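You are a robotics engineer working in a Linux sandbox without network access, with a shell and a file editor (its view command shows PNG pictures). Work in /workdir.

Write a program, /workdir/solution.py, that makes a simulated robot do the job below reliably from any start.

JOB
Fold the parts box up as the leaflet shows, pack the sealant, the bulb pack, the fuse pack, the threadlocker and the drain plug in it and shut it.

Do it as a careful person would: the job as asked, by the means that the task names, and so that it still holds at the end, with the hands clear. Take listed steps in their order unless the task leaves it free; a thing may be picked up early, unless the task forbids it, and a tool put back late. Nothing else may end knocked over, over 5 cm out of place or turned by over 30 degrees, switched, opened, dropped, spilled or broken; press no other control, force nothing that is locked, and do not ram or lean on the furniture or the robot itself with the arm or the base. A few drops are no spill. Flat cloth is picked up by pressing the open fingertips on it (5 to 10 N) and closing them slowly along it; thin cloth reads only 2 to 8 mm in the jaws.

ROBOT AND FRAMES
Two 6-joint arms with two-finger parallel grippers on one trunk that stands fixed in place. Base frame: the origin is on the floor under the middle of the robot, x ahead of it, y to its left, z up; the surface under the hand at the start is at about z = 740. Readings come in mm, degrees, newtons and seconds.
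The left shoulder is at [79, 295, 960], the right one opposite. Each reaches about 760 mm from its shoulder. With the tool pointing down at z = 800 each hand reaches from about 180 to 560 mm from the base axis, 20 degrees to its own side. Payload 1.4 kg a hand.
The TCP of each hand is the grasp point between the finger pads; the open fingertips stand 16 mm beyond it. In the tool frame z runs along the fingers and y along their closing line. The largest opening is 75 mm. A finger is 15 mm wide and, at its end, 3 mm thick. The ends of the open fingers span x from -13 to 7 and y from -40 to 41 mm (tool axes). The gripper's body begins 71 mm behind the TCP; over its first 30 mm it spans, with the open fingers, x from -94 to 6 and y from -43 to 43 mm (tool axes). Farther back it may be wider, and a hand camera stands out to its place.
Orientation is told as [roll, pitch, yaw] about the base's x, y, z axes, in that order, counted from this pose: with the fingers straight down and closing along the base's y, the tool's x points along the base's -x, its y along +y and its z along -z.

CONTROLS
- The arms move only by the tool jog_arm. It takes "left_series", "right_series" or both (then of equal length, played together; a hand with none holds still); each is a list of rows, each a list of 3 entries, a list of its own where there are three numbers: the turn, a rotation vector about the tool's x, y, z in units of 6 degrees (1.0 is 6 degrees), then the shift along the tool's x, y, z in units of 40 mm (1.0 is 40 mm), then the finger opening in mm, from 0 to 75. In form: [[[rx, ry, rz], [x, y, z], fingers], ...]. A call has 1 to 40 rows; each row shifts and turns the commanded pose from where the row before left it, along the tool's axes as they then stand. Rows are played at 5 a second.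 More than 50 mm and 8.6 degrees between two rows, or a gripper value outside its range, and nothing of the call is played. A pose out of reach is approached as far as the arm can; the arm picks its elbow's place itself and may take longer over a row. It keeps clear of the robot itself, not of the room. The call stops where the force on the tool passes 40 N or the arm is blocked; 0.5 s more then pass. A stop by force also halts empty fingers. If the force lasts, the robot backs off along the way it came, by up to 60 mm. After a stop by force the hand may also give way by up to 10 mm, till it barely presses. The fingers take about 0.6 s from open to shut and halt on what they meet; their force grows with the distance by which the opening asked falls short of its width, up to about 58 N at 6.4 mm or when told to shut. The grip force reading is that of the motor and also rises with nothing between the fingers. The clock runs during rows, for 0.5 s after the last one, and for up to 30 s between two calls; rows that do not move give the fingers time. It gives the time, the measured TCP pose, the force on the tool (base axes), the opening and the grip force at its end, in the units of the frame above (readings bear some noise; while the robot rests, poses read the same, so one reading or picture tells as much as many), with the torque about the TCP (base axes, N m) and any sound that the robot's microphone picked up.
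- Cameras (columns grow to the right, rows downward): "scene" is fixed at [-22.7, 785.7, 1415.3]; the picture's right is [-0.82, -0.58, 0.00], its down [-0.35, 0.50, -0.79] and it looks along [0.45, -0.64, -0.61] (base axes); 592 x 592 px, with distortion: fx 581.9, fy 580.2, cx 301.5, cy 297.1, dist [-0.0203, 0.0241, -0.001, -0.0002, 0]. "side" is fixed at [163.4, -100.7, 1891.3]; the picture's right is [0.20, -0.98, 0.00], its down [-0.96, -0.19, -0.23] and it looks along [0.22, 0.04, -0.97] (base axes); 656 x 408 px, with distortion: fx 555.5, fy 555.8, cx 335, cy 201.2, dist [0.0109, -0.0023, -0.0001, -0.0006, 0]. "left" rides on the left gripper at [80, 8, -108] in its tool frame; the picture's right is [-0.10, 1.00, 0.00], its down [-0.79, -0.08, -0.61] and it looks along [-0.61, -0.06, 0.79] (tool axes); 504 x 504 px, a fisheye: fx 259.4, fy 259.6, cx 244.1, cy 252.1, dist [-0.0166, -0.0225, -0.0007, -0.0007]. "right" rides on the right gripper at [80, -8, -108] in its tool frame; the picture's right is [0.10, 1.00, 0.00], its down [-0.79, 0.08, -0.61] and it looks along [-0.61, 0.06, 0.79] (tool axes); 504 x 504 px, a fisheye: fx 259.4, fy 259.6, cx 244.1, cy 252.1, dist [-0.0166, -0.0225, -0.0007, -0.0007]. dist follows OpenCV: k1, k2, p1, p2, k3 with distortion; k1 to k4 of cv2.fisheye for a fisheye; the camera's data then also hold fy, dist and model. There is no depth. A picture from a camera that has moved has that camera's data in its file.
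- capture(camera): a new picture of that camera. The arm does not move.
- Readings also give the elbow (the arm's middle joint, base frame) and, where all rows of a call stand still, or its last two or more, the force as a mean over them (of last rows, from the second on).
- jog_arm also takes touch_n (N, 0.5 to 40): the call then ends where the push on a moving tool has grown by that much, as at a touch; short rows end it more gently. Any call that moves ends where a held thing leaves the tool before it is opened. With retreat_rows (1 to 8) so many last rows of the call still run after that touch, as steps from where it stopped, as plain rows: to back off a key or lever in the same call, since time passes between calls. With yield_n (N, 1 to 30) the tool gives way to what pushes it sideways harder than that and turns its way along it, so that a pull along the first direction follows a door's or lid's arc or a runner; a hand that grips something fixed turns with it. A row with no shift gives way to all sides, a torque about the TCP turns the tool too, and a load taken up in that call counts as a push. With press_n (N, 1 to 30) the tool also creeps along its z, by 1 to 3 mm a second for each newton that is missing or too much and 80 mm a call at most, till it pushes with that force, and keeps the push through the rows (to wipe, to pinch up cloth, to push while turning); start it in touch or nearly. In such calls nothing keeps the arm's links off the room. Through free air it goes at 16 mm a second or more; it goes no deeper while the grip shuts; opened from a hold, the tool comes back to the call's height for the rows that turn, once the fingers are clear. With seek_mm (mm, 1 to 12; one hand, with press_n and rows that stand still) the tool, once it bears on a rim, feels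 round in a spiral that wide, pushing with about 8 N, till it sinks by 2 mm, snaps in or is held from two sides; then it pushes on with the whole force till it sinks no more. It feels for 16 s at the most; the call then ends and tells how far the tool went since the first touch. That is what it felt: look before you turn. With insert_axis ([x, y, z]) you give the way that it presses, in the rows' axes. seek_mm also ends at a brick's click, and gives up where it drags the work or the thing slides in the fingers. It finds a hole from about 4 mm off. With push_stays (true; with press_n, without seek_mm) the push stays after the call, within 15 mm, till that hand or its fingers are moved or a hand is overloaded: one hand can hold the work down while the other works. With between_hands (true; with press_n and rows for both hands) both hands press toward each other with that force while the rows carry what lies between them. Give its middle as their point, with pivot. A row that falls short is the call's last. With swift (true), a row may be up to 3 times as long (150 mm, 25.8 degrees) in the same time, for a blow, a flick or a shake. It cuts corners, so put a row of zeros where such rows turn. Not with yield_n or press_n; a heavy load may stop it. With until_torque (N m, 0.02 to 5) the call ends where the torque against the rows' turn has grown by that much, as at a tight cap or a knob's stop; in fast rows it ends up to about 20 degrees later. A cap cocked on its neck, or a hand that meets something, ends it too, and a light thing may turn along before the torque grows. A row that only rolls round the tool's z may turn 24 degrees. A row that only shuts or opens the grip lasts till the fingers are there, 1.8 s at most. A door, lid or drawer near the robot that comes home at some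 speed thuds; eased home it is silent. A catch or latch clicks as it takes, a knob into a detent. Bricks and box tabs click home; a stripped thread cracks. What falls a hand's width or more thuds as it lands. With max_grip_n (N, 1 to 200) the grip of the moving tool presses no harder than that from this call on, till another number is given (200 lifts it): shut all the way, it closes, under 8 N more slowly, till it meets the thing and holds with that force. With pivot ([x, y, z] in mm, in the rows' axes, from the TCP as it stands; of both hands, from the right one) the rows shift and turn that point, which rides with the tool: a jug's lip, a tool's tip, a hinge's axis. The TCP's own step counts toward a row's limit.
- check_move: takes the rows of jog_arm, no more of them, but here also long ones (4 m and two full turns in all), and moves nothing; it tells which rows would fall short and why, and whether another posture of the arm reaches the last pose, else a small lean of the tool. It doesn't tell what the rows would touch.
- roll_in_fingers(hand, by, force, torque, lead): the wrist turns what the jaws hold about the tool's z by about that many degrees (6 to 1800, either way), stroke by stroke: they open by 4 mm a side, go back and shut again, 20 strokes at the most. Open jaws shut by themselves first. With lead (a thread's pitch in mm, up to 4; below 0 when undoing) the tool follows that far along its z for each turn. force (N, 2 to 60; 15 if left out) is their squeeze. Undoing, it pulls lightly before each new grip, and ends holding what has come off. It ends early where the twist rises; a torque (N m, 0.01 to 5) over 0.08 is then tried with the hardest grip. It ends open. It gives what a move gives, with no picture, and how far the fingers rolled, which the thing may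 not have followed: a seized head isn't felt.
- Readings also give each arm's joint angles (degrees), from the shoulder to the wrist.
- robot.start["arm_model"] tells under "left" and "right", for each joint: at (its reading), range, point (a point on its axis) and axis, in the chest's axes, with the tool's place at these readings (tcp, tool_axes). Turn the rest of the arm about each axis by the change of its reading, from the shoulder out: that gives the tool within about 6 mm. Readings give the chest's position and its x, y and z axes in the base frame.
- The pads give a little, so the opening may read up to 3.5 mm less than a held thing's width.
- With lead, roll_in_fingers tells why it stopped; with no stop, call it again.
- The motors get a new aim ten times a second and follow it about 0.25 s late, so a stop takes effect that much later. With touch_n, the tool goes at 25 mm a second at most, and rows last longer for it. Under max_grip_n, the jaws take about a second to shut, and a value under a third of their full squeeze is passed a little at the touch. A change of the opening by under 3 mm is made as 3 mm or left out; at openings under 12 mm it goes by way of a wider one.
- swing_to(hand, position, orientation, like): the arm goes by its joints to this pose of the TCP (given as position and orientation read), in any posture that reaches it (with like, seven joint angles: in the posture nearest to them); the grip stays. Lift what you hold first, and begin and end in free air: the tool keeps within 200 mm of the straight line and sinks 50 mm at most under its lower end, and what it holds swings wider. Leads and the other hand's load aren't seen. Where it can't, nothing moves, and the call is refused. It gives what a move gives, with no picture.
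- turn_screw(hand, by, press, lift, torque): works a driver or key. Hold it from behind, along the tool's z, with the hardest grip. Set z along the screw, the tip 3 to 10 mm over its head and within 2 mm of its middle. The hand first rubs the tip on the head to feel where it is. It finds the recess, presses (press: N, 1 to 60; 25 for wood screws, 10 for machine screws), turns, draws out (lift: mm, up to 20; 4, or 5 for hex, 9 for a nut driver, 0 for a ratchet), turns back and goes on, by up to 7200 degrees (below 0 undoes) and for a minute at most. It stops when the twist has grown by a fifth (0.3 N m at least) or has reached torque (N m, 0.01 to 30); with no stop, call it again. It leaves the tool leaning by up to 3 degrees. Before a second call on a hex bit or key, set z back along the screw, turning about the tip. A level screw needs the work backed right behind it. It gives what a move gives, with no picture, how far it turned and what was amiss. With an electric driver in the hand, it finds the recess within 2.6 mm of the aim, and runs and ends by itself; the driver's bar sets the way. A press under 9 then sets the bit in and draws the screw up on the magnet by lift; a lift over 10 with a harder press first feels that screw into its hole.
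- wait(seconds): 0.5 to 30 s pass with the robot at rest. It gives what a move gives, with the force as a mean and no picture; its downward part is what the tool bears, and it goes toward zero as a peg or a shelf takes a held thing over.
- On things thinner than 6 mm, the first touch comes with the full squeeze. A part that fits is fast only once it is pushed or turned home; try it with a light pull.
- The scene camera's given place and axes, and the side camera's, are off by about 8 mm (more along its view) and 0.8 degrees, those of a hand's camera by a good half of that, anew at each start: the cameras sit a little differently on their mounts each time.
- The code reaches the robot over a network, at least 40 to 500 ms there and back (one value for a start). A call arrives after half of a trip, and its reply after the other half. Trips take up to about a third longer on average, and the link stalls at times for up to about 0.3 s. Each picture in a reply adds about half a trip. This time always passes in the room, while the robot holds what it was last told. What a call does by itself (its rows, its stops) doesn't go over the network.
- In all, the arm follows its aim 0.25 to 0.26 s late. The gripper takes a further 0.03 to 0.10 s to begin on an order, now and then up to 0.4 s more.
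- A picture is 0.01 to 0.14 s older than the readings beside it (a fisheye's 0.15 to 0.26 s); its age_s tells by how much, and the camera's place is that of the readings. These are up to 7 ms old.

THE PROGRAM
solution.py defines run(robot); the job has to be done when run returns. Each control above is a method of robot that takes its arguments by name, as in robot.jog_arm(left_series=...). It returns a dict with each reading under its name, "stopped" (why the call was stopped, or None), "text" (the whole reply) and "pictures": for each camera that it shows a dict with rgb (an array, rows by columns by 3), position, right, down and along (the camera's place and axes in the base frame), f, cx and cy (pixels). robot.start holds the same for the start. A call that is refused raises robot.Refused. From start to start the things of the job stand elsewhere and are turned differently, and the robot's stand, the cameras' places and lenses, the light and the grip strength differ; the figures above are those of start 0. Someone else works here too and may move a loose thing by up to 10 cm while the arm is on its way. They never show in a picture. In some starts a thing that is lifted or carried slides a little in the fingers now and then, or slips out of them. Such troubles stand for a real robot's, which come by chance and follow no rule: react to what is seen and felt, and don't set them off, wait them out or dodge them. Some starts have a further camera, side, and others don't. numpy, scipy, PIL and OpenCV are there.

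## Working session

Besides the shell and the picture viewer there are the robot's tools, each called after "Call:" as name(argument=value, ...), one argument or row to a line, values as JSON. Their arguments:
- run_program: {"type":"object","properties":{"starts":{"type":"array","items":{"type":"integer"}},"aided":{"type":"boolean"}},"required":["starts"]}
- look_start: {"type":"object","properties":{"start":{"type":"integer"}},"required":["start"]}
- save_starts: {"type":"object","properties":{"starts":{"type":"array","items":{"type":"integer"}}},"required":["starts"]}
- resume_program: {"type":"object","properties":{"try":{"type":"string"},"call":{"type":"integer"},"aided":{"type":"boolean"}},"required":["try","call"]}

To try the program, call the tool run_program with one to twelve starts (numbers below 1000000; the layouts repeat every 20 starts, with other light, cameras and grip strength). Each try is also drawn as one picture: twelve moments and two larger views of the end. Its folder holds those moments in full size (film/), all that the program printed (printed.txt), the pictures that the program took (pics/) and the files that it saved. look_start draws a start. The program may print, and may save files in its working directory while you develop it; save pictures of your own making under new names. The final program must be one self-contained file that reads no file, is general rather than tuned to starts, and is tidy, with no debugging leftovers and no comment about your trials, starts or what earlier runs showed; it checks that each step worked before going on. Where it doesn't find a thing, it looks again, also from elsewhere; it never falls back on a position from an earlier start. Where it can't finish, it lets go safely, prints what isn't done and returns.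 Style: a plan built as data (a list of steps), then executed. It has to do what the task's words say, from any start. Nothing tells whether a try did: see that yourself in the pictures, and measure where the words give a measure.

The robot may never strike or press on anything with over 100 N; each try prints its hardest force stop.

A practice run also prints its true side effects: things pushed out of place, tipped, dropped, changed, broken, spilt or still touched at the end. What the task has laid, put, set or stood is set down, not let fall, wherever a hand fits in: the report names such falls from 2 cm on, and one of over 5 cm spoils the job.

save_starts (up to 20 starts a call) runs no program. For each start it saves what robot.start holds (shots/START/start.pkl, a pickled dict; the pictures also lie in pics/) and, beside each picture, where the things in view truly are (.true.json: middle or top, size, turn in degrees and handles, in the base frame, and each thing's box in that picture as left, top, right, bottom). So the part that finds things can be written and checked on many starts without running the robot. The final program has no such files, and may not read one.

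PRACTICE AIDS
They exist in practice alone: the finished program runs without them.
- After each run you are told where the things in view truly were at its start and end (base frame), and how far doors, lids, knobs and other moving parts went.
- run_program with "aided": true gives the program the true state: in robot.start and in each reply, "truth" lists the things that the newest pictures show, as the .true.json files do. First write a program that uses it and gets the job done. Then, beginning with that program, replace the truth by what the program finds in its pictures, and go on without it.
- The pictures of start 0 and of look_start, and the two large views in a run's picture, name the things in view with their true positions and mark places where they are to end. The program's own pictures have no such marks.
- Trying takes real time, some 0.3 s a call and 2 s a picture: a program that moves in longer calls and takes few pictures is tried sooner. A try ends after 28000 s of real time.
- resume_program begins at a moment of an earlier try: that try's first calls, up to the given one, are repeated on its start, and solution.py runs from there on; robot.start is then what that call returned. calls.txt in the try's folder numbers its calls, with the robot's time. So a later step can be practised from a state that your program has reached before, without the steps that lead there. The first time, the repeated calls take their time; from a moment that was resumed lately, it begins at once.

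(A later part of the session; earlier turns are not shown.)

```bash
cd /workdir/dev && python - <<'E'
from ed import *
sub('p8_plan','"near", "lift the flap"),','"near", Need("lift the flap", {"flap": 14})),')
E
cd /workdir && cat src/p2_box.py src/p45_calib.py src/p4_motion.py
```

```text
# ---------------------------------------------------------------- the parts box
# Its frame lies on the table under the middle of the floor panel, with y toward the lid and x away
# from the robot. The frame is a mirrored one where the lid lies to the robot's right.

CARD = 2.8
Panel = namedtuple("Panel", "parent hinge outward length outline")


def both_halves(half):
    return half + [(-x, y) for x, y in reversed(half)]


def make_panels():
    panels = {}

    def add(name, parent, hinge, outward, length, outline):
        panels[name] = Panel(parent, vec(*hinge, CARD / 2), outward, length, np.array(outline, float))

    add("floor", None, (0, 0), Y, 0, both_halves([(101.5, -81.5), (101.5, 81.6)]))
    add("front wall", "floor", (0, -81.5), -Y, 52.9, both_halves([(102.7, -81.5), (102.7, -134.4)]))
    add("wall top", "front wall", (0, -134.4), -Y, 6.9, both_halves([(99.4, -134.4), (99.4, -141.3)]))
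    add("inner wall", "wall top", (0, -141.3), -Y, 50.9, both_halves(
        [(99.4, -141.3), (95.5, -192.2), (71.5, -192.2), (71.5, -195.2), (38.5, -195.2), (38.5, -192.2)]))
    add("back wall", "floor", (0, 81.6), Y, 53.0, both_halves([(101.8, 81.6), (101.8, 134.6)]))
    add("lid", "back wall", (0, 134.6), Y, 153.9, both_halves([(97.9, 134.6), (97.9, 288.0)]))
    add("flap", "lid", (0, 288.5), Y, 44.8, both_halves([(93.3, 288.5), (81.1, 333.3)]))
    for name, s in (("far", 1), ("near", -1)):
        add(f"{name} side", "floor", (101.5 * s, 0), X * s, 53.4,
            [(101.5 * s, -78.5), (154.9 * s, -78.5), (154.9 * s, 78.5), (101.5 * s, 78.5)])
        for end, e in (("front", -1), ("back", 1)):
            ear = [(104.8, 78.2), (153.1, 78.2), (153.1, 119), (143, 138.2), (104.8, 138.2)]
            add(f"{name} {end} ear", f"{name} side", (129 * s, 78.2 * e), Y * e, 60.0,
                [(x * s, y * e) for x, y in ear])
        wing = [(97, 141.2), (105.4, 142.9), (115.9, 149.5), (125.5, 160), (134.8, 175), (142.9, 190.9),
                (142.9, 265), (98.8, 282.1), (97, 282.1)]
        add(f"{name} wing", "lid", (97 * s, 228), X * s, 45.9, [(x * s, y) for x, y in wing])
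    return panels


PANELS = make_panels()
HINGED = [name for name in PANELS if name != "wall top"]
FLAT = dict.fromkeys(HINGED, 0.0)
# The creases that are held fast once the inner wall's tabs are in their slots.
LOCKED = dict.fromkeys(["front wall", "far side", "near side", "far front ear", "near front ear"], 90.0) | {"inner wall": 180.0}


def fold_axis(name):
    return np.cross(PANELS[name].outward, Z)


def panel_frames(angles):
    """For each panel, the move from its place in the flat blank to its place at these fold angles.

    The inner wall's angle counts from the front wall; the narrow wall top between them takes a share of it.
    The angles of the floor and the back wall both count from the table, on which their crease lies.
    """
    top = np.interp(angles["inner wall"], (20, 155, 180), (0, 95, 88))
    angles = angles | {"wall top": top, "inner wall": angles["inner wall"] - top,
                       "back wall": angles["back wall"] + angles["floor"]}
    frames = {"floor": about(PANELS["back wall"].hinge, -X, angles["floor"])}
    for name, panel in list(PANELS.items())[1:]:
        frames[name] = frames[panel.parent] @ about(panel.hinge, fold_axis(name), angles[name])
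    return frames


def inside_outline(points, outline):
    """Which of the points (n, 2) lie within the outline."""
    a, b = outline, np.roll(outline, -1, axis=0)
    x, y = points[:, :1], points[:, 1:2]
    rise = np.where(b[:, 1] == a[:, 1], 1e-9, b[:, 1] - a[:, 1])
    crossed = ((a[:, 1] > y) != (b[:, 1] > y)) & (x < a[:, 0] + (y - a[:, 1]) * (b[:, 0] - a[:, 0]) / rise)
    return crossed.sum(axis=1) % 2 == 1


def gaps_to_panel(balls, name, pose):
    """Each ball's distance from one panel whose flat place is moved by `pose`."""
    local = apply(inverse(pose), balls[:, :3])
    a = PANELS[name].outline
    edge = np.roll(a, -1, axis=0) - a
    offset = local[:, None, :2] - a
    along = np.clip((offset * edge).sum(axis=2) / (edge * edge).sum(axis=1), 0, 1)
    beside = np.linalg.norm(offset - along[..., None] * edge, axis=2).min(axis=1)
    beside[inside_outline(local[:, :2], a)] = 0
    return np.hypot(beside, np.maximum(0, abs(local[:, 2] - CARD / 2) - CARD / 2)) - balls[:, 3]


class Box:
    """What is known of the parts box: its frame and the angle of each crease."""

    def __init__(self, pose, angles=None):
        self.pose = pose
        self.angles = angles or dict(FLAT)

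    @property
    def mirrored(self):
        return np.linalg.det(self.pose[:3, :3]) < 0

    @property
    def locked(self):
        return self.angles | LOCKED == self.angles

    def loose_creases(self):
        return [name for name in HINGED if abs(self.angles[name]) > 1 and not (self.locked and name in LOCKED)]

    def rock_onto(self, name):
        """Notes that the floor or the back wall now lies flat on the table, which lifts the other one."""
        bend = self.angles["floor"] + self.angles["back wall"]
        self.angles = self.angles | {"floor": bend, "back wall": bend} | {name: 0.0}

    def frames(self):
        return self.pose @ np.array(list(panel_frames(self.angles).values()))

    def tool_pose(self, local):
        """A hand's pose in the box's frame, told in the base frame."""
        return self.pose @ local @ (MIRROR if self.mirrored else np.eye(4))

    def contains(self, pose):
        return self.locked and all(abs(apply(inverse(self.pose), pose[:3, 3])[:2]) < (99, 78))

    def gap(self, balls):
        return min(gaps_to_panel(balls, name, T).min() for name, T in zip(PANELS, self.frames()))




# ---------------------------------------------------------------- where the hands truly are

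Shot = namedtuple("Shot", "arm picture postures")
ERROR_SPREAD = vec(0.5, 0.35, 0.6, 2.2, 1.8, 2.8, 4, 4, 5, 0.3, 0.3, 0.3, 1.3, 1.3, 1.3)
SHOT_SPREAD = vec(0.8, 0.8, 0.8, 0.25, 0.25, 0.25)
# How far the box's six pose numbers may be off, and how many pixels away its edges are sought in each round.
ROUGH, FINE = ((25, 25, 20, 3, 3, 5), (40, 28, 18, 12, 8, 5, 3)), ((12, 12, 12, 2, 2, 2), (12, 8, 5, 3))


def view_of(shot):
    hand = shot.arm.pose_at(shot.postures[shot.arm][0] + shot.arm.offsets)
    balls = [arm.balls_at(read + arm.offsets, width) for arm, (read, width) in shot.postures.items()]
    return View(shot.picture, hand @ shot.arm.camera, np.vstack([*balls, carried(shot.arm.load, hand)]))


def high_views(shots):
    return [view for view in map(view_of, shots) if view.eye[2] > TABLE + 270]


def sighting(shot, box, leeway, reaches):
    """Where a shot has the box, told in the camera's frame, and the weight to give that. None if it is unclear."""
    view = view_of(shot)
    fit = fit_box(box, view, {"pose": leeway}, reaches)
    if fit.found < 25 or fit.share < 0.7:
        return None
    lever = np.eye(6)
    lever[:3, 3:] = np.radians(np.cross(np.eye(3), fit.box.pose[:3, 3] - view.eye)).T
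    scatter = fit.scatter + lever @ np.diag(SHOT_SPREAD ** 2) @ lever.T
    return shot, inverse(view.pose) @ fit.box.pose, np.linalg.inv(np.linalg.cholesky(scatter))


def find_blank(shots):
    """Roughly where the flat blank lies. Its two ends look much alike from afar, so the edges decide between them."""
    boxes = [search_box(Box(frame(None, (0, 0, TABLE))), high_views(shots), range(yaw - 90, yaw + 90, 4)) for yaw in (0, 180)]
    box = max(boxes, key=lambda box: sum(sighting(shot, box, *ROUGH) is not None for shot in shots))
    return Box(box.pose @ np.diag([np.sign(box.pose[0, 0]), 1, 1, 1]))


def calibrate(arms, shots, box):
    """Finds the arms' errors and the box's place that make all shots agree. Gives the shots that do agree."""
    first = box.pose

    def misses(values):
        box.pose = small_move(vec(*values[:2], 0, 0, 0, values[2]), first[:3, 3]) @ first
        for arm, errors in zip(arms, np.split(values[3:], len(arms))):
            arm.set_errors(errors * ERROR_SPREAD)
        seen = [(shot.arm.pose_at(shot.postures[shot.arm][0] + shot.arm.offsets) @ shot.arm.camera @ pose, weight)
                for shot, pose, weight in sightings]
        return [weight @ vec(*(T - box.pose)[:3, 3], *turn_of(T[:3, :3] @ box.pose[:3, :3].T)) for T, weight in seen]

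    values = np.concatenate([np.zeros(3)] + [arm.errors / ERROR_SPREAD for arm in arms])
    for care in (ROUGH, FINE):
        sightings = list(filter(None, (sighting(shot, box, *care) for shot in shots)))
        values = least_squares(lambda v: np.concatenate([v[:3] / 100, v[3:], *misses(v)]), values,
                               loss="soft_l1", f_scale=2, max_nfev=20).x
        left_over = misses(values)
    return [shot for (shot, _, _), miss in zip(sightings, left_over) if norm(miss) < 6]


# ---------------------------------------------------------------- moving the arms

# A waypoint: the true pose, the opening, the force to put on the work at the tool's point `at`,
# and a set-off of the joints on top of that.
Way = namedtuple("Way", "pose opening force at trim", defaults=(None, (0, 0, 0), fingertip(), 0))
ROW_LIMIT = (48, 8.3)
NO_BALLS = np.zeros((0, 4))
FRICTION = vec(0.27, 0.64, 0.64, 0.5, 0.5, 0.35)        # how far each joint trails its command


def read_pose(reply, name):
    roll, pitch, yaw = reply[name + "_orientation"]
    return frame(rz(yaw) @ ry(pitch) @ rx(roll) @ FINGERS_DOWN, reply[name + "_position"])


class Arm:
    """One arm. Its joints are soft, so each command is set off for friction and for the force wanted."""

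    def __init__(self, name, reply):
        self.name, self.side = name, SIDE[name]
        self.told_camera = inverse(read_pose(reply, name)) @ camera_pose(reply["pictures"][name])
        self.usual = joints_for(self.side, frame(FINGERS_DOWN, (345, 295 * self.side, 935)))[0]
        self.set_errors(np.zeros(15))
        self.heading = np.zeros(6)                      # which way each joint last went
        self.lean = np.zeros(6)                         # joint set-off that makes the force
        self.shyness = 0                                # grows each time the robot stops the arm short of its body
        self.opening = 75.0
        self.load = NO_BALLS                            # balls round what it carries, in the tool frame
        self.note(reply)
        self.sent = read_pose(reply, name)              # the commanded pose, from which the next row starts
        self.adrift = False                             # since a stop, that pose is only roughly known
        self.aim = self.pose

    def set_errors(self, errors):
        """Takes the joints' offsets, the camera's on its mount and the tool's shift in the usual posture."""
        self.errors, self.offsets, self.camera = errors, errors[:6], self.told_camera @ small_move(errors[6:12])
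        self.root = errors[12:] + (forward(self.side, self.usual) - forward(self.side, self.usual + self.offsets))[:3, 3]

    def note(self, reply):
        self.read = joints_for(self.side, read_pose(reply, self.name))[0]
        self.force = np.array(reply[self.name + "_contact_force"])
        self.width, self.squeeze = reply[self.name + "_grip_width"], reply[self.name + "_finger_force"]

    def pose_at(self, q):
        return shifted(forward(self.side, q), self.root)

    def balls_at(self, q, opening):
        return arm_balls(self.side, q, opening) + (*self.root, 0)

    @property
    def pose(self):
        return self.pose_at(self.read + self.offsets)

    def balls(self):
        return self.balls_at(self.read + self.offsets, self.width)

    def room_at_chest(self, q, opening):
        """How far the arm stays from where the robot, going by its own readings, would stop it."""
        balls = arm_balls(self.side, q - self.offsets, opening)
        gripper, rest = np.split(balls, [FINGER_BALL_COUNT + 9])
        gaps = [gap_to_block(gripper, *CHEST_PLATE) - 20, gap_to_block(gripper, *TRUNK) - 19, gap_to_block(rest, *CHEST_PLATE) - 13]
        return min(gaps) - self.shyness

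    def off_chest(self, target, opening):
        """The nearest command ahead of this one that the robot does not stop for its chest's sake."""
        for ahead in range(0, 40, 2):
            if self.room_at_chest(joints_for(self.side, shifted(target, ahead * X))[0] + self.offsets, opening) > 0:
                break
        return shifted(target, ahead * X)

    def reach(self, pose):
        """The true joint angles for a pose, and how far they stay from their ends."""
        return joints_for(self.side, shifted(pose, -self.root))

    def miss(self, way):
        return norm(apply(self.pose, way.at) - apply(way.pose, way.at))

    def joints(self, pose):
        q, margin = self.reach(pose)
        if margin < 0.5:
            raise Trouble(f"the {self.name} arm does not reach {np.round(pose[:3, 3])}")
        return q

    def commands(self, ways, step, rotation):
        """The poses and openings to command along the waypoints; the arm's aim moves on to the last one."""
        aim, lean, opening, heading, last = self.aim, self.lean, self.opening, self.heading, self.sent
        previous, commands = self.reach(aim)[0] + lean, []
        for way in ways:
            torque = jacobian(self.side, self.joints(way.pose), way.at).T @ np.asarray(way.force, float)
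            new_lean = np.degrees(torque / JOINT_STIFFNESS) + way.trim
            new_opening = opening if way.opening is None else min(75, way.opening)
            if new_opening > opening and opening == self.opening < self.width - 4:
                opening = max(new_opening, self.width)  # out of a grip the fingers open at once
            count = max(steps_between(aim, way.pose, step, rotation), math.ceil(abs(new_lean - lean).max() / 2.5))
            for k, pose in enumerate(between(aim, way.pose, count, way.at), 1):
                q = self.joints(pose) + lean + (new_lean - lean) * k / count
                heading = np.clip(heading + (q - previous) / 0.15, -1, 1)
                previous = q
                command = np.clip(q - self.offsets + heading * FRICTION, *(JOINT_RANGE + (1, -1)).T)
                command[2] = max(command[2], ELBOW_BEND + 12)
                fingers = float(opening + (new_opening - opening) * k / count)
                target = self.off_chest(forward(self.side, command), max(fingers, self.width))
                commands += [(part, fingers) for part in between(last, target, steps_between(last, target, *ROW_LIMIT))]
                last = target
            aim, lean, opening = way.pose, new_lean, new_opening
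        self.aim, self.lean, self.opening, self.heading = aim, lean, opening, heading
        return commands or [(last, float(opening))]

    def way_back(self, pose, fingers):
        return [(part, float(fingers)) for part in between(self.sent, pose, steps_between(self.sent, pose, 20, 4))]

    def row(self, pose, fingers):
        move, self.sent = inverse(self.sent) @ pose, pose
        return [(turn_of(move[:3, :3]) / 6).tolist(), (move[:3, 3] / 40).tolist(), fingers]


class Hands:
    """Both arms and the link to the robot."""

    def __init__(self, robot):
        self.robot = robot
        self.arms = {name: Arm(name, robot.start) for name in SIDE}
        self.heard = ""

    def other(self, arm):
        return self.arms["left" if arm.name == "right" else "right"]

    def note(self, reply):
        for arm in self.arms.values():
            arm.note(reply)
        self.heard += str(reply.get("heard") or "")

    def play(self, queues, **options):
        """Plays up to 40 commands an arm. Gives why it was cut short, if it was."""
        series = {arm.name + "_series": [arm.row(*command) for command in queue] for arm, queue in queues.items()}
        try:
            reply = self.robot.jog_arm(**series, **options)
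            short = next((str(reply[key]) for key in reply if "out of reach" in key), None)
        except self.robot.Refused as refusal:
            reply, short = self.robot.wait(seconds=0.5), str(refusal)
        self.note(reply)
        halted = list(self.arms.values() if reply["stopped"] else queues if short else ())
        pressing = {arm: arm.sent for arm in halted if arm not in queues and arm.lean.any()}
        for arm in halted:                              # the robot now aims them at about where they are
            arm.sent, arm.adrift = read_pose(reply, arm.name), True
            if not reply["stopped"]:
                arm.shyness += 2 * ("robot's body" in short)
                self.aim_anew(arm)
        for arm, wanted in pressing.items():
            self.play({arm: arm.way_back(wanted, arm.opening)})
        return reply["stopped"] or short

    def aim_anew(self, arm):
        """Has the robot aim a free arm at just where it is, so that the next rows start from a known pose."""
        reply = self.robot.wait(seconds=0.5)
        with suppress(self.robot.Refused):
            self.note(self.robot.swing_to(hand=arm.name, position=reply[arm.name + "_position"],
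                                          orientation=reply[arm.name + "_orientation"]))
            arm.sent, arm.adrift = read_pose(reply, arm.name), False

    def move(self, paths, step=8.0, rotation=5.0, still=0, **options):
        """Takes each arm along its waypoints, `step` mm a row, then stands for `still` rows."""
        queues = {arm: arm.commands(ways, step, rotation) for arm, ways in paths.items()}
        while any(queues.values()):
            count = max(map(len, queues.values())) + still
            queues, still = {arm: queue + queue[-1:] * (count - len(queue)) for arm, queue in queues.items()}, 0
            why = self.play({arm: queue[:40] for arm, queue in queues.items()}, **options)
            row = re.search(r"row (\d+)", why or "")
            if not why:
                queues = {arm: queue[40:] for arm, queue in queues.items()}
            elif "left the tool" in why and row and not any(len(arm.load) for arm in queues):
                done = int(row[1])
                queues = {arm: arm.way_back(*queue[done - 1]) + queue[done:] for arm, queue in queues.items()}
            else:
                for arm in queues:
                    arm.aim, arm.lean, arm.heading = arm.pose, np.zeros(6), np.zeros(6)
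                raise Trouble(f"a move was cut short: {why}")

    def track(self, arm, ways, within=2.5, times=3, trim=0, **options):
        """Goes from waypoint to waypoint and works off what the arm falls short of each; gives the set-off reached."""
        for way in ways:
            for _ in range(times):
                self.move({arm: [way._replace(trim=trim)]}, **options)
                trim = trim + 0.8 * (arm.joints(way.pose) - arm.read - arm.offsets)
                if arm.miss(way) < within:
                    break
        return trim

Traceback (most recent call last):
  File "<stdin>", line 2, in <module>
  File "/workdir/dev/ed.py", line 3, in sub
    p=glob.glob(f'/workdir/src/{part}_*.py')[0] if not part.startswith('/') else part;s=open(p).read()
      ~~~~~~~~~~~~~~~~~~~~~~~~~~~~~~~~~~~~~~^^^
IndexError: list index out of range
```

```bash
cd /workdir && cat src/p5_bench.py
```

```text
# ---------------------------------------------------------------- the work place

Block = namedtuple("Block", "low high pose")

# Places to look from, for the left hand: the fingertips' x, y and height, then yaw, pitch and roll.
PARKED = (330, 330, 200, 0, 0, 0)
LOOKOUT = (290, 330, 215, 0, 22, 0)
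TOUR = [(300, 400, 190, 20, 30, 0), (280, 120, 220, 0, 22, 0), (410, 160, 170, 80, -20, -20), (400, 0, 130, 75, 20, -45),
        (410, 40, 130, -25, 15, 35), (370, 80, 120, -45, 30, -45), (360, 190, 120, -60, 30, 25),
        (380, 60, 180, -80, -10, 40), (410, 80, 120, -90, 20, -15)]
SECOND_TOUR = [(340, 480, 200, 45, 25, 0), (420, 400, 190, 10, 25, 0), (400, 260, 220, 0, 15, 0), (360, 130, 220, -30, 15, 0)]
OVER_BOX = [(0, 20, 160, -70, 15, 0), (10, 110, 200, -25, 5, 0), (-20, 220, 170, -50, 20, 0), (-20, 300, 170, -60, 25, 0)]
UNSEEN = [Block(vec(520, -350, 740), vec(900, 350, 860), None), Block(vec(560, -350, 740), vec(900, 350, 1030), None)]


def looking(arm, x, y, height, yaw, pitch, roll):
    return hand_pose((x, y * arm.side, TABLE + height), yaw * arm.side, pitch, roll * arm.side)


def stand_blocks(pose):
    return [Block(vec(-4, -STAND_HALF, 0), vec(160, STAND_HALF, 12), pose),
            Block(vec(0, -STAND_HALF, 0), vec(120, STAND_HALF, STAND_LENGTH), pose @ frame(ry(STAND_LEAN), (8, 0, 0)))]


def thing_block(name, pose):
    kind = KINDS[name]
    half = vec(kind.length / 2 + abs(kind.grip), kind.width / 2, 0)
    return Block(-half, half + kind.height * Z, pose)


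def carried(balls, pose):
    return np.c_[apply(pose, balls[:, :3]), balls[:, 3]]


class Bench:
    """The hands together with what is known of the things round them."""

    def __init__(self, robot):
        self.hands = Hands(robot)
        self.arms = self.hands.arms
        self.box = None
        self.states = []                                # those that the box was last sought in
        self.fixtures = UNSEEN                          # blocks to keep off
        self.table_edge = 0.0
        self.things = {}                                # the pose of each, with its origin under the place to grip
        self.random = np.random.default_rng(1)

    # ---- moving

    def gap_to_things(self, balls, but=None):
        return min((gap_to_block(balls, *thing_block(name, pose)) for name, pose in self.things.items() if name != but),
                   default=999)

    def gap_to_fixtures(self, balls):
        return min(gap_to_block(balls, *block) for block in self.fixtures)

    def room(self, arm, q, opening):
        """How much more room than needed the arm has: to the other arm, the chest, the table and the rest."""
        balls = np.vstack([carried(arm.load, arm.pose_at(q)), arm.balls_at(q, opening)])
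        hand = balls[:len(arm.load) + HAND_BALL_COUNT + 4]
        lowest = (hand[:, 2] - hand[:, 3]).min() - TABLE
        return vec(gap_to_balls(balls, self.hands.other(arm).balls()) - 28, arm.room_at_chest(q, opening) - 10,
                   lowest - 25, self.gap_to_fixtures(balls) - 22, self.gap_to_things(hand) - 14 if lowest < 50 else 99,
                   self.box.gap(hand) - 22 if self.box and lowest < 290 else 99)

    def route(self, arm, goal, opening):
        """Joint angles that lead to the goal without touching anything. Where the start or the goal is tight,
        the way may be as tight, but if it can, it gains room from the box and the things as it leaves them."""
        start = arm.reach(arm.aim)[0]
        ends = [(arm.pose_at(q)[:2, 3], self.room(arm, q, opening) - 3) for q in (start, goal)]

        def line(a, b):
            return np.linspace(a, b, int(abs(a - b).max() / 3.5) + 2)[1:]

        def moved(q, shift):
            return joints_for(arm.side, shifted(forward(arm.side, q), shift))

        def clear(q, shift=np.zeros(3)):
            q, margin = moved(q, shift)
            need = np.minimum(*(room + gain * norm(arm.pose_at(q)[:2, 3] - point) for point, room in ends))
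            return margin > 0.5 and (self.room(arm, q, opening) >= np.minimum(0, need)).all()

        def free(*corners):
            return all(clear(q) for a, b in zip(corners, corners[1:]) for q in self.random.permutation(line(a, b)))

        def drawn_off(q, reach):
            drawn, margin = moved(q, self.random.normal(vec(0, 0.3 * arm.side, 0.7) * reach, 0.4 * reach))
            return drawn if margin > 1 and free(q, drawn) else q

        straight = [start, *line(start, goal)]
        for gain, attempts in ((vec(0, 0, 0, 0, 0.5, 0.5), 10), (0, 120)):
            lifts = [next((lift for lift in range(0, 90, 8) if clear(q, lift * Z)), 0) for q in straight]
            hopping = [moved(q, max(lifts[max(0, k - 1):k + 2]) * Z)[0] for k, q in enumerate(straight)] + [goal]
            if free(start, *hopping):
                return hopping
            for attempt in range(attempts):
                first, last = (drawn_off(q, 50 + 2 * attempt) for q in (start, goal))
                if free(first, last):
                    return np.vstack([line(start, first), line(first, last), line(last, goal)])
        raise Trouble(f"the {arm.name} arm has no free way to {np.round(arm.pose_at(goal)[:3, 3])}")

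    def travel(self, arm, way, still=0, step=45):
        """A quick move through free air."""
        if arm.adrift:
            self.hands.aim_anew(arm)
        opening = arm.opening if way.opening is None else way.opening
        route = [arm.reach(arm.aim)[0], *self.route(arm, arm.joints(way.pose), max(opening, arm.opening, arm.width))]
        ways = [Way(arm.pose_at(q), way.opening) for last, q in zip(route, route[1:]) if norm(q - last) > 0.01]
        self.hands.move({arm: ways or [way]}, step=step, rotation=8, still=still)

    def move(self, arm, *ways, **options):
        self.hands.move({arm: ways}, **options)

    def go_to(self, arm, *place):
        pose = looking(arm, *place)
        if norm(pose - arm.aim) > 1:
            self.travel(arm, Way(pose, 14), still=2)

    def back_off(self, arm):
        """Takes off any force, lets go, and draws the fingers out along their length."""
        here = arm.pose
        if arm.lean.any():
            self.move(arm, Way(arm.aim))
        self.move(arm, Way(arm.aim, min(75, arm.width + 12) if arm.opening < arm.width else None), still=2, max_grip_n=200)
        arm.load = NO_BALLS
        if self.room(arm, arm.reach(here)[0], arm.width).min() < 0:
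            outs = [shifted(here, far * unit(lift * Z - here[:3, 2])) for far in (70, 50, 30, 15) for lift in (0, 1, 9)]
            self.move(arm, *[Way(out) for out in outs if self.leeway(arm, out, arm.opening) > -6][:1], step=12)

    def leeway(self, arm, pose, opening):
        """How far a pose stays within the arm's reach and off chest, fixtures and table (below 0: not enough)."""
        q, margin = arm.reach(pose)
        if margin < 0:
            return 2 * margin - 8
        balls = arm.balls_at(q, opening)
        lowest = (balls[:, 2] - balls[:, 3])[FINGER_BALL_COUNT:].min() - TABLE
        return min(2 * margin - 8, arm.room_at_chest(q, opening) - 4, self.gap_to_fixtures(balls) - 8, lowest - 10)

    # ---- looking

    def shoot(self, arm):
        picture = self.hands.robot.capture(camera=arm.name)["pictures"][arm.name]
        arm.read = joints_for(arm.side, camera_pose(picture) @ inverse(arm.told_camera))[0]
        return Shot(arm, picture, {each: (each.read, each.width) for each in self.arms.values()})

    def tour(self, places):
        """Each hand in turn takes a picture from each of the places."""
        shots, arms = [], sorted(self.arms.values(), key=lambda arm: -abs(arm.pose[1, 3]))
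        for arm in arms:
            self.go_to(arm, *LOOKOUT)
        for arm in arms:
            for place in [*places, LOOKOUT]:
                self.go_to(arm, *place)
                shots.append(self.shoot(arm))
        return shots

    def survey(self):
        """Finds the flat blank, learns from it where the hands truly are, and finds all the rest."""
        shots = []
        for places in (TOUR, SECOND_TOUR):
            shots += self.tour(places)
            box = find_blank(shots)
            if len(calibrate(list(self.arms.values()), shots, box)) >= 0.6 * len(shots):
                break
        else:
            raise Trouble("the flat parts box is not to be seen")
        views = list(map(view_of, shots))
        stand = find_stand(views)
        self.box, self.table_edge = box, find_table_edge(views)
        self.fixtures = UNSEEN if stand is None else stand_blocks(stand)
        for name in KINDS:
            if not (self.spot_anywhere(name, shots) or self.spot_anywhere(name, shots + self.tour(SECOND_TOUR))):
                raise Trouble(f"the {name} is not to be seen")

    def search(self, name, views, grid):
        """How well a thing shows in the views, from 0 to 1, and the pose of its middle."""
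        taken = [(pose[:3, 3], KINDS[other].width / 2 + 18) for other, pose in self.things.items() if other != name]
        quality, pose = search_thing(KINDS[name], views, grid, taken)
        if name in self.things:                         # most likely it still lies as it did
            known = self.things[name]
            staying = fit_thing(KINDS[name], views, apply(known, -KINDS[name].grip * X), heading(known))
            quality, pose = staying if staying[0] > max(0.35, 0.8 * quality) else (quality, pose)
        if quality < 0.5 and KINDS[name].small:
            blocks = [thing_block(other, pose) for other, pose in self.things.items() if other != name]
            off_table = Block(vec(-999, -999, 0), vec(max(190, self.table_edge) + 10, 999, TABLE), None)
            toppled, there = search_speck(views, grid, self.box, [*blocks, *self.fixtures, off_table])
            quality, pose = (toppled, there) if toppled > max(0.5, quality + 0.15) else (quality, pose)
        return quality, pose

    def note_thing(self, name, quality, pose):
        if quality > 0.35:
            self.things[name] = pose @ frame(None, KINDS[name].grip * X)
        return quality > 0.35

    def spot(self, name, views, point, reach=180):
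        """Looks for a thing round a point and notes its pose. Tells whether it was found."""
        return bool(views) and self.note_thing(name, *self.search(name, views, Grid(point[:2] - reach, point[:2] + reach, 2.0)))

    def spot_anywhere(self, name, shots):
        """The same all over the table; a faint find is looked at from near by."""
        quality, pose = self.search(name, high_views(shots), FAR_TABLE)
        if 0.15 < quality < 0.45 and self.spot(name, self.views_round(self.arm_near(pose), pose[:3, 3]), pose[:3, 3]):
            return True
        return self.note_thing(name, quality, pose)

    def arm_near(self, pose):
        return self.arms["left" if pose[1, 3] > 0 else "right"]

    def tightness(self, arm, pose):
        q, margin = arm.reach(pose)
        return -min(0, margin - 2, *self.room(arm, q, 14))

    def views_round(self, arm, point):
        """Pictures of a place from up to three sides."""
        views = []
        for yaw in (0, -55, 55):
            x, y, _ = point * (1, arm.side, 1) + rz(yaw) @ X * 10
            pose = min((looking(arm, np.clip(x, 300, far), np.clip(y, -20, 500), height, yaw, 15, 0)
                        for height in (130, 170, 210) for far in (540, 480, 420)), key=partial(self.tightness, arm))
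            if self.tightness(arm, pose) < 8:
                self.travel(arm, Way(pose, 14), still=2)
                views.append(view_of(self.shoot(arm)))
        return views

    def note_box_at(self, pose):
        """Notes a new place of the box; what is packed goes with it."""
        move = pose @ inverse(self.box.pose)
        self.things.update({name: move @ thing for name, thing in self.things.items() if self.box.contains(thing)})
        self.box.pose = pose

    def sees_box(self, view, states):
        """Corrects the box's place and creases by a view; it is in one of the states, or else as it was."""
        fit = max((fit_creases(self.box, view, state) for state in states or [{}]), key=lambda fit: edge_score(fit.box, view))
        if fit.found < 20 or fit.share < 0.6 or max(fit.doubt.values(), default=0) > 8:
            return False
        yaw = heading(fit.box.pose @ inverse(self.box.pose))
        self.note_box_at(frame(rz(yaw) @ self.box.pose[:3, :3], (*fit.box.pose[:2, 3], TABLE)))
        self.box.angles = fit.box.angles
        return True

    def over_box(self, arm):
        """The poses from which the hand can look down on the box, the clearest first."""
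        x, y = np.clip(self.box.pose[:2, 3] * (1, arm.side), (330, -40), (410, 150))
        top = placed(self.box.frames(), RIM_PANEL, RIM_POINT)[:, 2].max() - TABLE
        best, *others = sorted((looking(arm, x + ahead, y + aside, max(height, top + 40), *lean)
                                for ahead, aside, height, *lean in OVER_BOX), key=partial(self.tightness, arm))
        return [best] + [pose for pose in others if self.tightness(arm, pose) < 8]

    def measure(self, arm, states=(), from_here=True):
        """Looks at the box from where the hand is. If that is not clear, it looks from above,
        and allows that the creases last folded have moved again."""
        self.states = states or self.states
        if from_here and self.sees_box(view_of(self.shoot(arm)), states):
            return
        views, known, states = [], self.box.pose, states or [{}, *self.states]
        for pose in self.over_box(arm):
            self.travel(arm, Way(pose, 14), still=2)
            views.append(view_of(self.shoot(arm)))
            if self.sees_box(views[-1], states):
                return
        self.note_box_at(search_box(self.box, views[:2], range(-40, 41, 3)).pose)
        if not any(self.sees_box(view, states) for view in views):
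            self.note_box_at(known)
            raise Trouble("the box does not look as it should")

    def approach(self, arm, way_of):
        """Travels to a waypoint that goes by the box's place, and checks that place from there."""
        before = self.box.pose[:3, 3]
        self.travel(arm, way_of(), still=2)
        self.measure(arm)
        if norm(self.box.pose[:3, 3] - before) > 25:
            raise Trouble("the box has been moved")
        if norm(way_of().pose - arm.aim) > 4:
            self.travel(arm, way_of())
```

```bash
cd /workdir && cat src/p7_pack.py
```

```text
# ---------------------------------------------------------------- moving the things

# Each thing's place on the box's floor: x, y and the way its length points.
SLOTS = {"sealant": (-13, 54, 0), "bulb pack": (6, -21, 90), "fuse pack": (-49, -20, 0),
         "threadlocker": (55, 5, 90), "drain plug": (-46, 19, 90)}
WORK_ROOM = corners_of((-190, -310, 0), (190, 430, 0))  # what the hands need round the box, in its frame
PAD = vec(-1, 0, 8)
USUAL_PITCH = 18
Carry = namedtuple("Carry", "arm pitch roll pick place")


class Packer:
    """Picks the things up and sets them down, out of the way or in the box."""

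    def __init__(self, bench, station):
        self.bench, self.box, self.things, self.station = bench, bench.box, bench.things, station
        self.strays = {}                                # things to look for, each with the arm to do it
        self.retakes = dict.fromkeys(KINDS, 3)          # how often the fingers may yet go for each thing in the box

    def slot(self, name):
        x, y, yaw = SLOTS[name]
        return self.box.tool_pose(frame(rz(yaw), (x, y, CARD)))

    def above(self, pose):
        """How high a thing is lifted from there: over the box's walls, if they are near."""
        return 76 if self.box.locked and self.box.gap(vec(*pose[:3, 3], 60)[None]) < 0 else 34

    def over(self, arm, hand, pose):
        """The hand's pose for a last look at a thing before it goes down to it."""
        return shifted(hand, max(self.above(pose) + 15, TABLE + 125 - (hand @ arm.camera)[2, 3]) * Z)

    def opening(self, name, pose):
        return max(KINDS[name].width, KINDS[name].height) + (9 if self.box.contains(pose) else 24)

    # ---- choosing how to hold a thing

    def grip(self, arm, name, pose, pitch, roll):
        """The hand's pose on a thing, from the side that leaves it the most room, and how much that is."""
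        kind, opening, idle = KINDS[name], self.opening(name, pose), self.bench.hands.other(arm)
        parked = idle.balls_at(idle.joints(looking(idle, *PARKED)), 14)
        c, s = cos_sin(pitch)
        height = 3.5 + 8 * c + 7 * abs(s) + abs(cos_sin(roll)[1]) * opening / 2

        def ease(hand):
            least = min(self.bench.leeway(arm, each, opening) for each in (hand, self.over(arm, hand, pose)))
            if least < -20:
                return least
            balls = arm.balls_at(arm.reach(hand)[0], opening)
            gap = min(self.box.gap(balls[:HAND_BALL_COUNT]), self.bench.gap_to_things(balls[:HAND_BALL_COUNT], name))
            return min(least, gap + 6, gap_to_balls(balls, parked) - 25)

        yaws = range(0, 360, 30 if kind.small else 180)
        return max(((ease(hand), hand) for hand in (pose @ hand_pose(height * Z, yaw, pitch, roll, PAD) for yaw in yaws)),
                   key=lambda grip: grip[0])

    def picks(self, name):
        """All ways to pick a thing up: what each costs, the room it leaves, and the beginning of a carry."""
        picks = []
        for arm in self.bench.arms.values():
            for pitch in range(-30, 55, 6):
                for roll in (0, -8, 8):
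                    ease, hand = self.grip(arm, name, self.things[name], pitch, roll)
                    cost = abs(pitch - USUAL_PITCH) / 12 + abs(roll) / 2 + (arm.side * hand[1, 3] < 0)
                    picks.append((cost, ease, Carry(arm, pitch, roll, hand, None)))
        return [pick for pick in picks if pick[1] > 0]

    def best_carry(self, name, picks, goal):
        """The best of the picks with which the thing can also be set down at the goal, or None."""
        best, chosen = -np.inf, None
        for cost, ease, carry in sorted(picks, key=lambda pick: pick[0]):
            if min(8, ease) - cost > best:
                there, hand = self.grip(carry.arm, name, goal, carry.pitch, carry.roll)
                if there > 0 and min(8, ease, there) - cost > best:
                    best, chosen = min(8, ease, there) - cost, carry._replace(place=hand)
        return chosen

    def gap_to_work(self, name, pose):
        """How far a thing lies from where the blank is, will be slid and will be folded."""
        blank = apply(self.box.pose, RIM_POINT * 1.06)
        hull = cv2.convexHull(np.float32(np.vstack([blank, apply(self.station, WORK_ROOM)])[:, :2]))
        corners = apply(pose, corners_of(*thing_block(name, pose)[:2]))
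        return min(-cv2.pointPolygonTest(hull, tuple(corner[:2]), True) for corner in corners)

    def balls_of(self, name, pose):
        low, high, _ = thing_block(name, pose)
        ends = [vec(max(0, high[0] - 11), y, 0) for y in (11 - high[1], high[1] - 11)]
        return carried(np.vstack([beads(end * (-1, 1, 1) + 11 * Z, end + 11 * Z, 5, 11) for end in ends]), pose)

    def parking_places(self, name, lane):
        """Free places off the work and off the lane, handy to pick from, the nearest first."""
        here = self.things[name][:3, 3]
        points = [vec(x, y * side, TABLE) for x in range(int(max(290, self.bench.table_edge + 65)), 570, 15)
                  for y in range(340, 506, 15) for side in (1, -1)]
        for point in sorted(points, key=lambda point: norm(point - here)):
            arm = self.bench.arm_near(frame(None, point))
            for yaw in (0, 25 * arm.side):
                pose = frame(rz(yaw), point)
                balls = self.balls_of(name, pose)
                if (self.gap_to_work(name, pose) > 8 and self.bench.gap_to_things(balls, name) > 26
                        and (lane is None or gap_to_balls(balls, lane) > 26) and self.bench.gap_to_fixtures(balls) > 40
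                        and self.grip(arm, name, pose, USUAL_PITCH, 0)[0] > 6):
                    yield pose

    # ---- doing it

    def look_for(self, arm, name, from_here=True):
        """Finds a thing again: from where the hand is, from round its last place, and then all over the table."""
        bench, here = self.bench, self.things[name][:3, 3]
        if not (from_here and bench.spot(name, [view_of(bench.shoot(arm))], here)
                or bench.spot(name, bench.views_round(arm, here), here) or bench.spot_anywhere(name, bench.tour(SECOND_TOUR))):
            if self.box.contains(self.things[name]):    # it is nowhere else, so it lies hidden among the others
                self.retakes[name] = 0
                self.strays.pop(name, None)
            raise Trouble(f"the {name} is not to be seen")

    def find_strays(self):
        """Looks for the things that may no longer lie where they did."""
        for name, arm in list(self.strays.items()):
            self.look_for(arm, name, from_here=False)
            del self.strays[name]

    def doubt_round(self, arm, name):
        """Notes that a thing, and those on the table round it, have to be looked for."""
        near = [other for other, pose in self.things.items()
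                if norm((pose - self.things[name])[:3, 3]) < 160 and not self.box.contains(pose)]
        self.strays.update(dict.fromkeys([name, *near], arm))

    def go_over(self, arm, name, hand):
        """Brings the hand over a thing and looks. Gives the hand's pose on it anew, or None if it has been moved."""
        known = self.things[name]
        over = Way(self.over(arm, hand, known), self.opening(name, known) + 12)
        self.bench.go_to(self.bench.hands.other(arm), *PARKED)
        self.bench.travel(arm, over, still=2)
        self.look_for(arm, name)
        yaw = 0 if KINDS[name].small else wrapped(heading(self.things[name]) - heading(known), 180)
        self.things[name] = frame(rz(yaw) @ known[:3, :3], self.things[name][:3, 3])
        if norm(self.things[name] - known) > 12 or abs(yaw) > 12:
            return None
        if norm(over.pose - arm.aim) > 1:
            self.bench.travel(arm, over, still=2)
        return self.things[name] @ inverse(known) @ hand

    def lower(self, arm, hand, opening=None):
        """Goes down to a pose in steps, or until the hand meets something. Gives how far above the pose it stays."""
        trim, height = 0, (arm.aim - hand)[2, 3]
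        for z in np.linspace(min(60, height - 12), 0, 5):
            trim = self.bench.hands.track(arm, [Way(shifted(hand, z * Z), opening)], within=7, times=2, trim=trim)
            if (arm.pose - arm.aim)[2, 3] > 8 and z < 50:
                break
        return (arm.pose - hand)[2, 3]

    @staticmethod
    def holds(arm, name):
        kind = KINDS[name]
        return arm.squeeze > 2 and min(kind.width - 9, kind.height - 4) < arm.width < max(kind.width, kind.height) + 6

    def check_grip(self, arm, name):
        if not self.holds(arm, name):
            raise Trouble(f"the {name} is not rightly in the fingers")

    def carry(self, name, carry, goal):
        """Takes the thing to the goal. Tells whether it did: it may not have been where it was thought to be."""
        pick = self.go_over(carry.arm, name, carry.pick)
        if pick is not None:
            try:
                self.pick_and_place(name, carry._replace(pick=pick), goal)
            except Trouble:
                self.doubt_round(carry.arm, name)
                raise
        return pick is not None

    def pick_and_place(self, name, carry, goal):
        bench, arm, pick, start = self.bench, carry.arm, carry.pick, self.things[name]
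        self.retakes[name] -= self.box.contains(start)
        if self.lower(arm, pick, self.opening(name, start)) > 8:
            raise Trouble(f"the fingers do not get down beside the {name}")
        bench.move(arm, Way(pick, 0, trim=arm.lean), still=4, max_grip_n=10)
        self.check_grip(arm, name)
        slack = frame(None, (inverse(pick) @ arm.pose)[:3, 3] * (1, 0, 1))
        arm.load = carried(self.balls_of(name, self.things.pop(name)), inverse(pick))
        try:
            bench.move(arm, Way(shifted(pick, self.above(start) * Z)), step=10)
            self.set_down(arm, name, carry.place @ slack, goal)
        except Trouble:
            if len(arm.load) and self.holds(arm, name):
                self.set_down(arm, name, pick @ slack, start)
            raise
        finally:
            where = arm.pose @ inverse(pick @ slack) @ start
            self.things[name] = frame(rz(heading(where)), (*where[:2, 3], TABLE + CARD * self.box.contains(where)))

    def set_down(self, arm, name, hand, goal):
        """Sets down what the hand holds. Over the box it first looks where that lies."""
        bench, known = self.bench, self.box.pose
        bench.travel(arm, Way(shifted(hand, self.above(goal) * Z)), step=25, still=2)
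        if self.box.contains(goal):
            bench.measure(arm)
            hand = self.box.pose @ inverse(known) @ hand
            bench.travel(arm, Way(shifted(hand, self.above(goal) * Z)), step=25)
        self.check_grip(arm, name)
        if self.lower(arm, shifted(hand, -Z)) > 30:
            raise Trouble(f"the {name} does not go down to its place")
        self.check_grip(arm, name)
        arm.load = NO_BALLS
        bench.move(arm, Way(arm.aim, self.opening(name, goal), trim=arm.lean), still=2, max_grip_n=200)
        bench.move(arm, Way(shifted(hand, (self.above(goal) + 10) * Z)), step=15, still=2)

    def hooks(self, name, yaws):
        """Ways to put the fingertips behind a thing. A hand that is spun onto its side reaches the farthest."""
        pose, kind = self.things[name], KINDS[name]
        leans = [(pitch, 0) for pitch in (18, 30, 40, 46, 0, -20)] + [(pitch, spin) for pitch in (48, 53, 57) for spin in (80, -80)]
        for yaw, (pitch, spin) in itertools.product(yaws, leans):
            opening = 4 if spin else kind.length / 3
            points = (pose[:3, 3] + rz(yaw) @ vec(far, 0, kind.height - 9) for far in itertools.count(10, 2))
            point = next(point for point in points if gap_to_block(
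                beads(point - rz(yaw) @ Y * opening / 2, point + rz(yaw) @ Y * opening / 2, 3, 10), *thing_block(name, pose)) > 0)
            hand = hand_pose(point, yaw, pitch, at=HEEL)
            yield yaw, Way(about(point, hand[:3, 2], spin) @ hand, opening)

    def draw_nearer(self, name):
        """Draws a thing that can't be gripped where it lies over the table."""
        pose, bench = self.things[name], self.bench
        arm = bench.arm_near(pose)
        handy = vec(420, 380 * arm.side, TABLE)

        def lane(shift):
            return np.vstack([self.balls_of(name, shifted(pose, shift * share + 8 * Z)) for share in np.linspace(0.2, 1, 7)])

        def worth(hook, shift):
            poses, balls = (hook.pose, self.over(arm, hook.pose, pose), shifted(hook.pose, shift)), lane(shift)
            room = min(0, bench.gap_to_things(balls, name) - 10, 3 * bench.gap_to_fixtures(balls) - 30, 6 * self.box.gap(balls) - 20)
            reach = min(6, *(bench.leeway(arm, each, hook.opening) for each in poses))
            return 20 * reach + 3 * room - norm(pose[:3, 3] + shift - handy)

        outward = math.degrees(math.atan2(*(pose[:3, 3] - handy)[1::-1]))
        hook, shift = max(((hook, rz(yaw + aside) @ X * -far) for yaw, hook in self.hooks(name, outward + vec(0, -20, 20, -40, 40))
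                           for aside in (0, -15, 15) for far in (50, 100, 150)), key=lambda draw: worth(*draw))
        for other in [other for other in self.things if other != name]:
            if gap_to_block(lane(shift), *thing_block(other, self.things[other])) < 8 and self.park(other, lane(shift)):
                return
        hand = self.go_over(arm, name, hook.pose)
        if hand is not None:
            bench.move(arm, Way(shifted(hand, 30 * Z), hook.opening), step=15, still=1)
            bench.move(arm, Way(hand), Way(hand, None, -1.5 * Z, HEEL), step=5)
            bench.move(arm, Way(shifted(hand, shift), None, unit(shift) - Z, HEEL), step=7)
            bench.move(arm, Way(self.over(arm, arm.aim, pose)), step=12, still=2)
            self.things[name] = shifted(self.things[name], shift - 10 * unit(shift))
            self.doubt_round(arm, name)

    def park(self, name, lane=None):
        """Goes to carry a thing to a parking place. Tells whether there is a way to."""
        picks = self.picks(name)
        for _, place in zip(range(12 * bool(picks)), self.parking_places(name, lane)):
            if carry := self.best_carry(name, picks, place):
                if self.carry(name, carry, place):
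                    self.look_for(carry.arm, name)
                return True
        return False

    def set_aside(self, name):
        """Brings a thing a step nearer to a handy place."""
        if not self.park(name):
            self.draw_nearer(name)

    def in_the_way(self):
        return [name for name, pose in self.things.items() if not self.box.contains(pose) and self.gap_to_work(name, pose) < 0]

    def make_room(self):
        """Sets aside what lies in the way of the folding."""
        for _ in range(12):
            self.find_strays()
            if names := self.in_the_way():
                self.set_aside(max(names, key=lambda name: len(self.picks(name))))

    def misplaced(self, name):
        """Whether a packed thing lies in the way of the others, or of the lid's wings and flap."""
        kind, pose = KINDS[name], self.things[name]
        half = vec(kind.length, kind.width, 0) / 2
        x, y, _ = apply(inverse(self.box.pose) @ pose, corners_of(-half, half) - kind.grip * X).T
        return abs(x).max() > 86 or y.min() < -65 or norm((pose - self.slot(name))[:2, 3]) > (30 if kind.small else 13)

    def lies_well(self, arm, name):
        """Looks at the box and at a thing that has been set down in it; from more sides if it seems misplaced."""
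        self.bench.measure(arm)
        laid = self.things[name]
        self.bench.spot(name, [view_of(self.bench.shoot(arm))], laid[:3, 3], 90)
        if self.misplaced(name):
            self.things[name] = laid
            self.bench.spot(name, self.bench.views_round(arm, laid[:3, 3]), laid[:3, 3], 90)
        return not self.misplaced(name)

    def pack(self, name):
        """Sets a thing down at its place in the box, and puts it right if need be."""
        for _ in range(10):
            self.find_strays()
            inside = self.box.contains(self.things[name])
            carry = (not inside or self.retakes[name] > 0) and self.best_carry(name, self.picks(name), self.slot(name))
            if carry:
                if self.carry(name, carry, self.slot(name)) and self.lies_well(carry.arm, name):
                    return
            elif inside:
                print(f"The {name} is in the box, though not at the place meant for it.")
                return
            else:
                self.set_aside(name)
        raise Trouble(f"the {name} does not come into the box")
```

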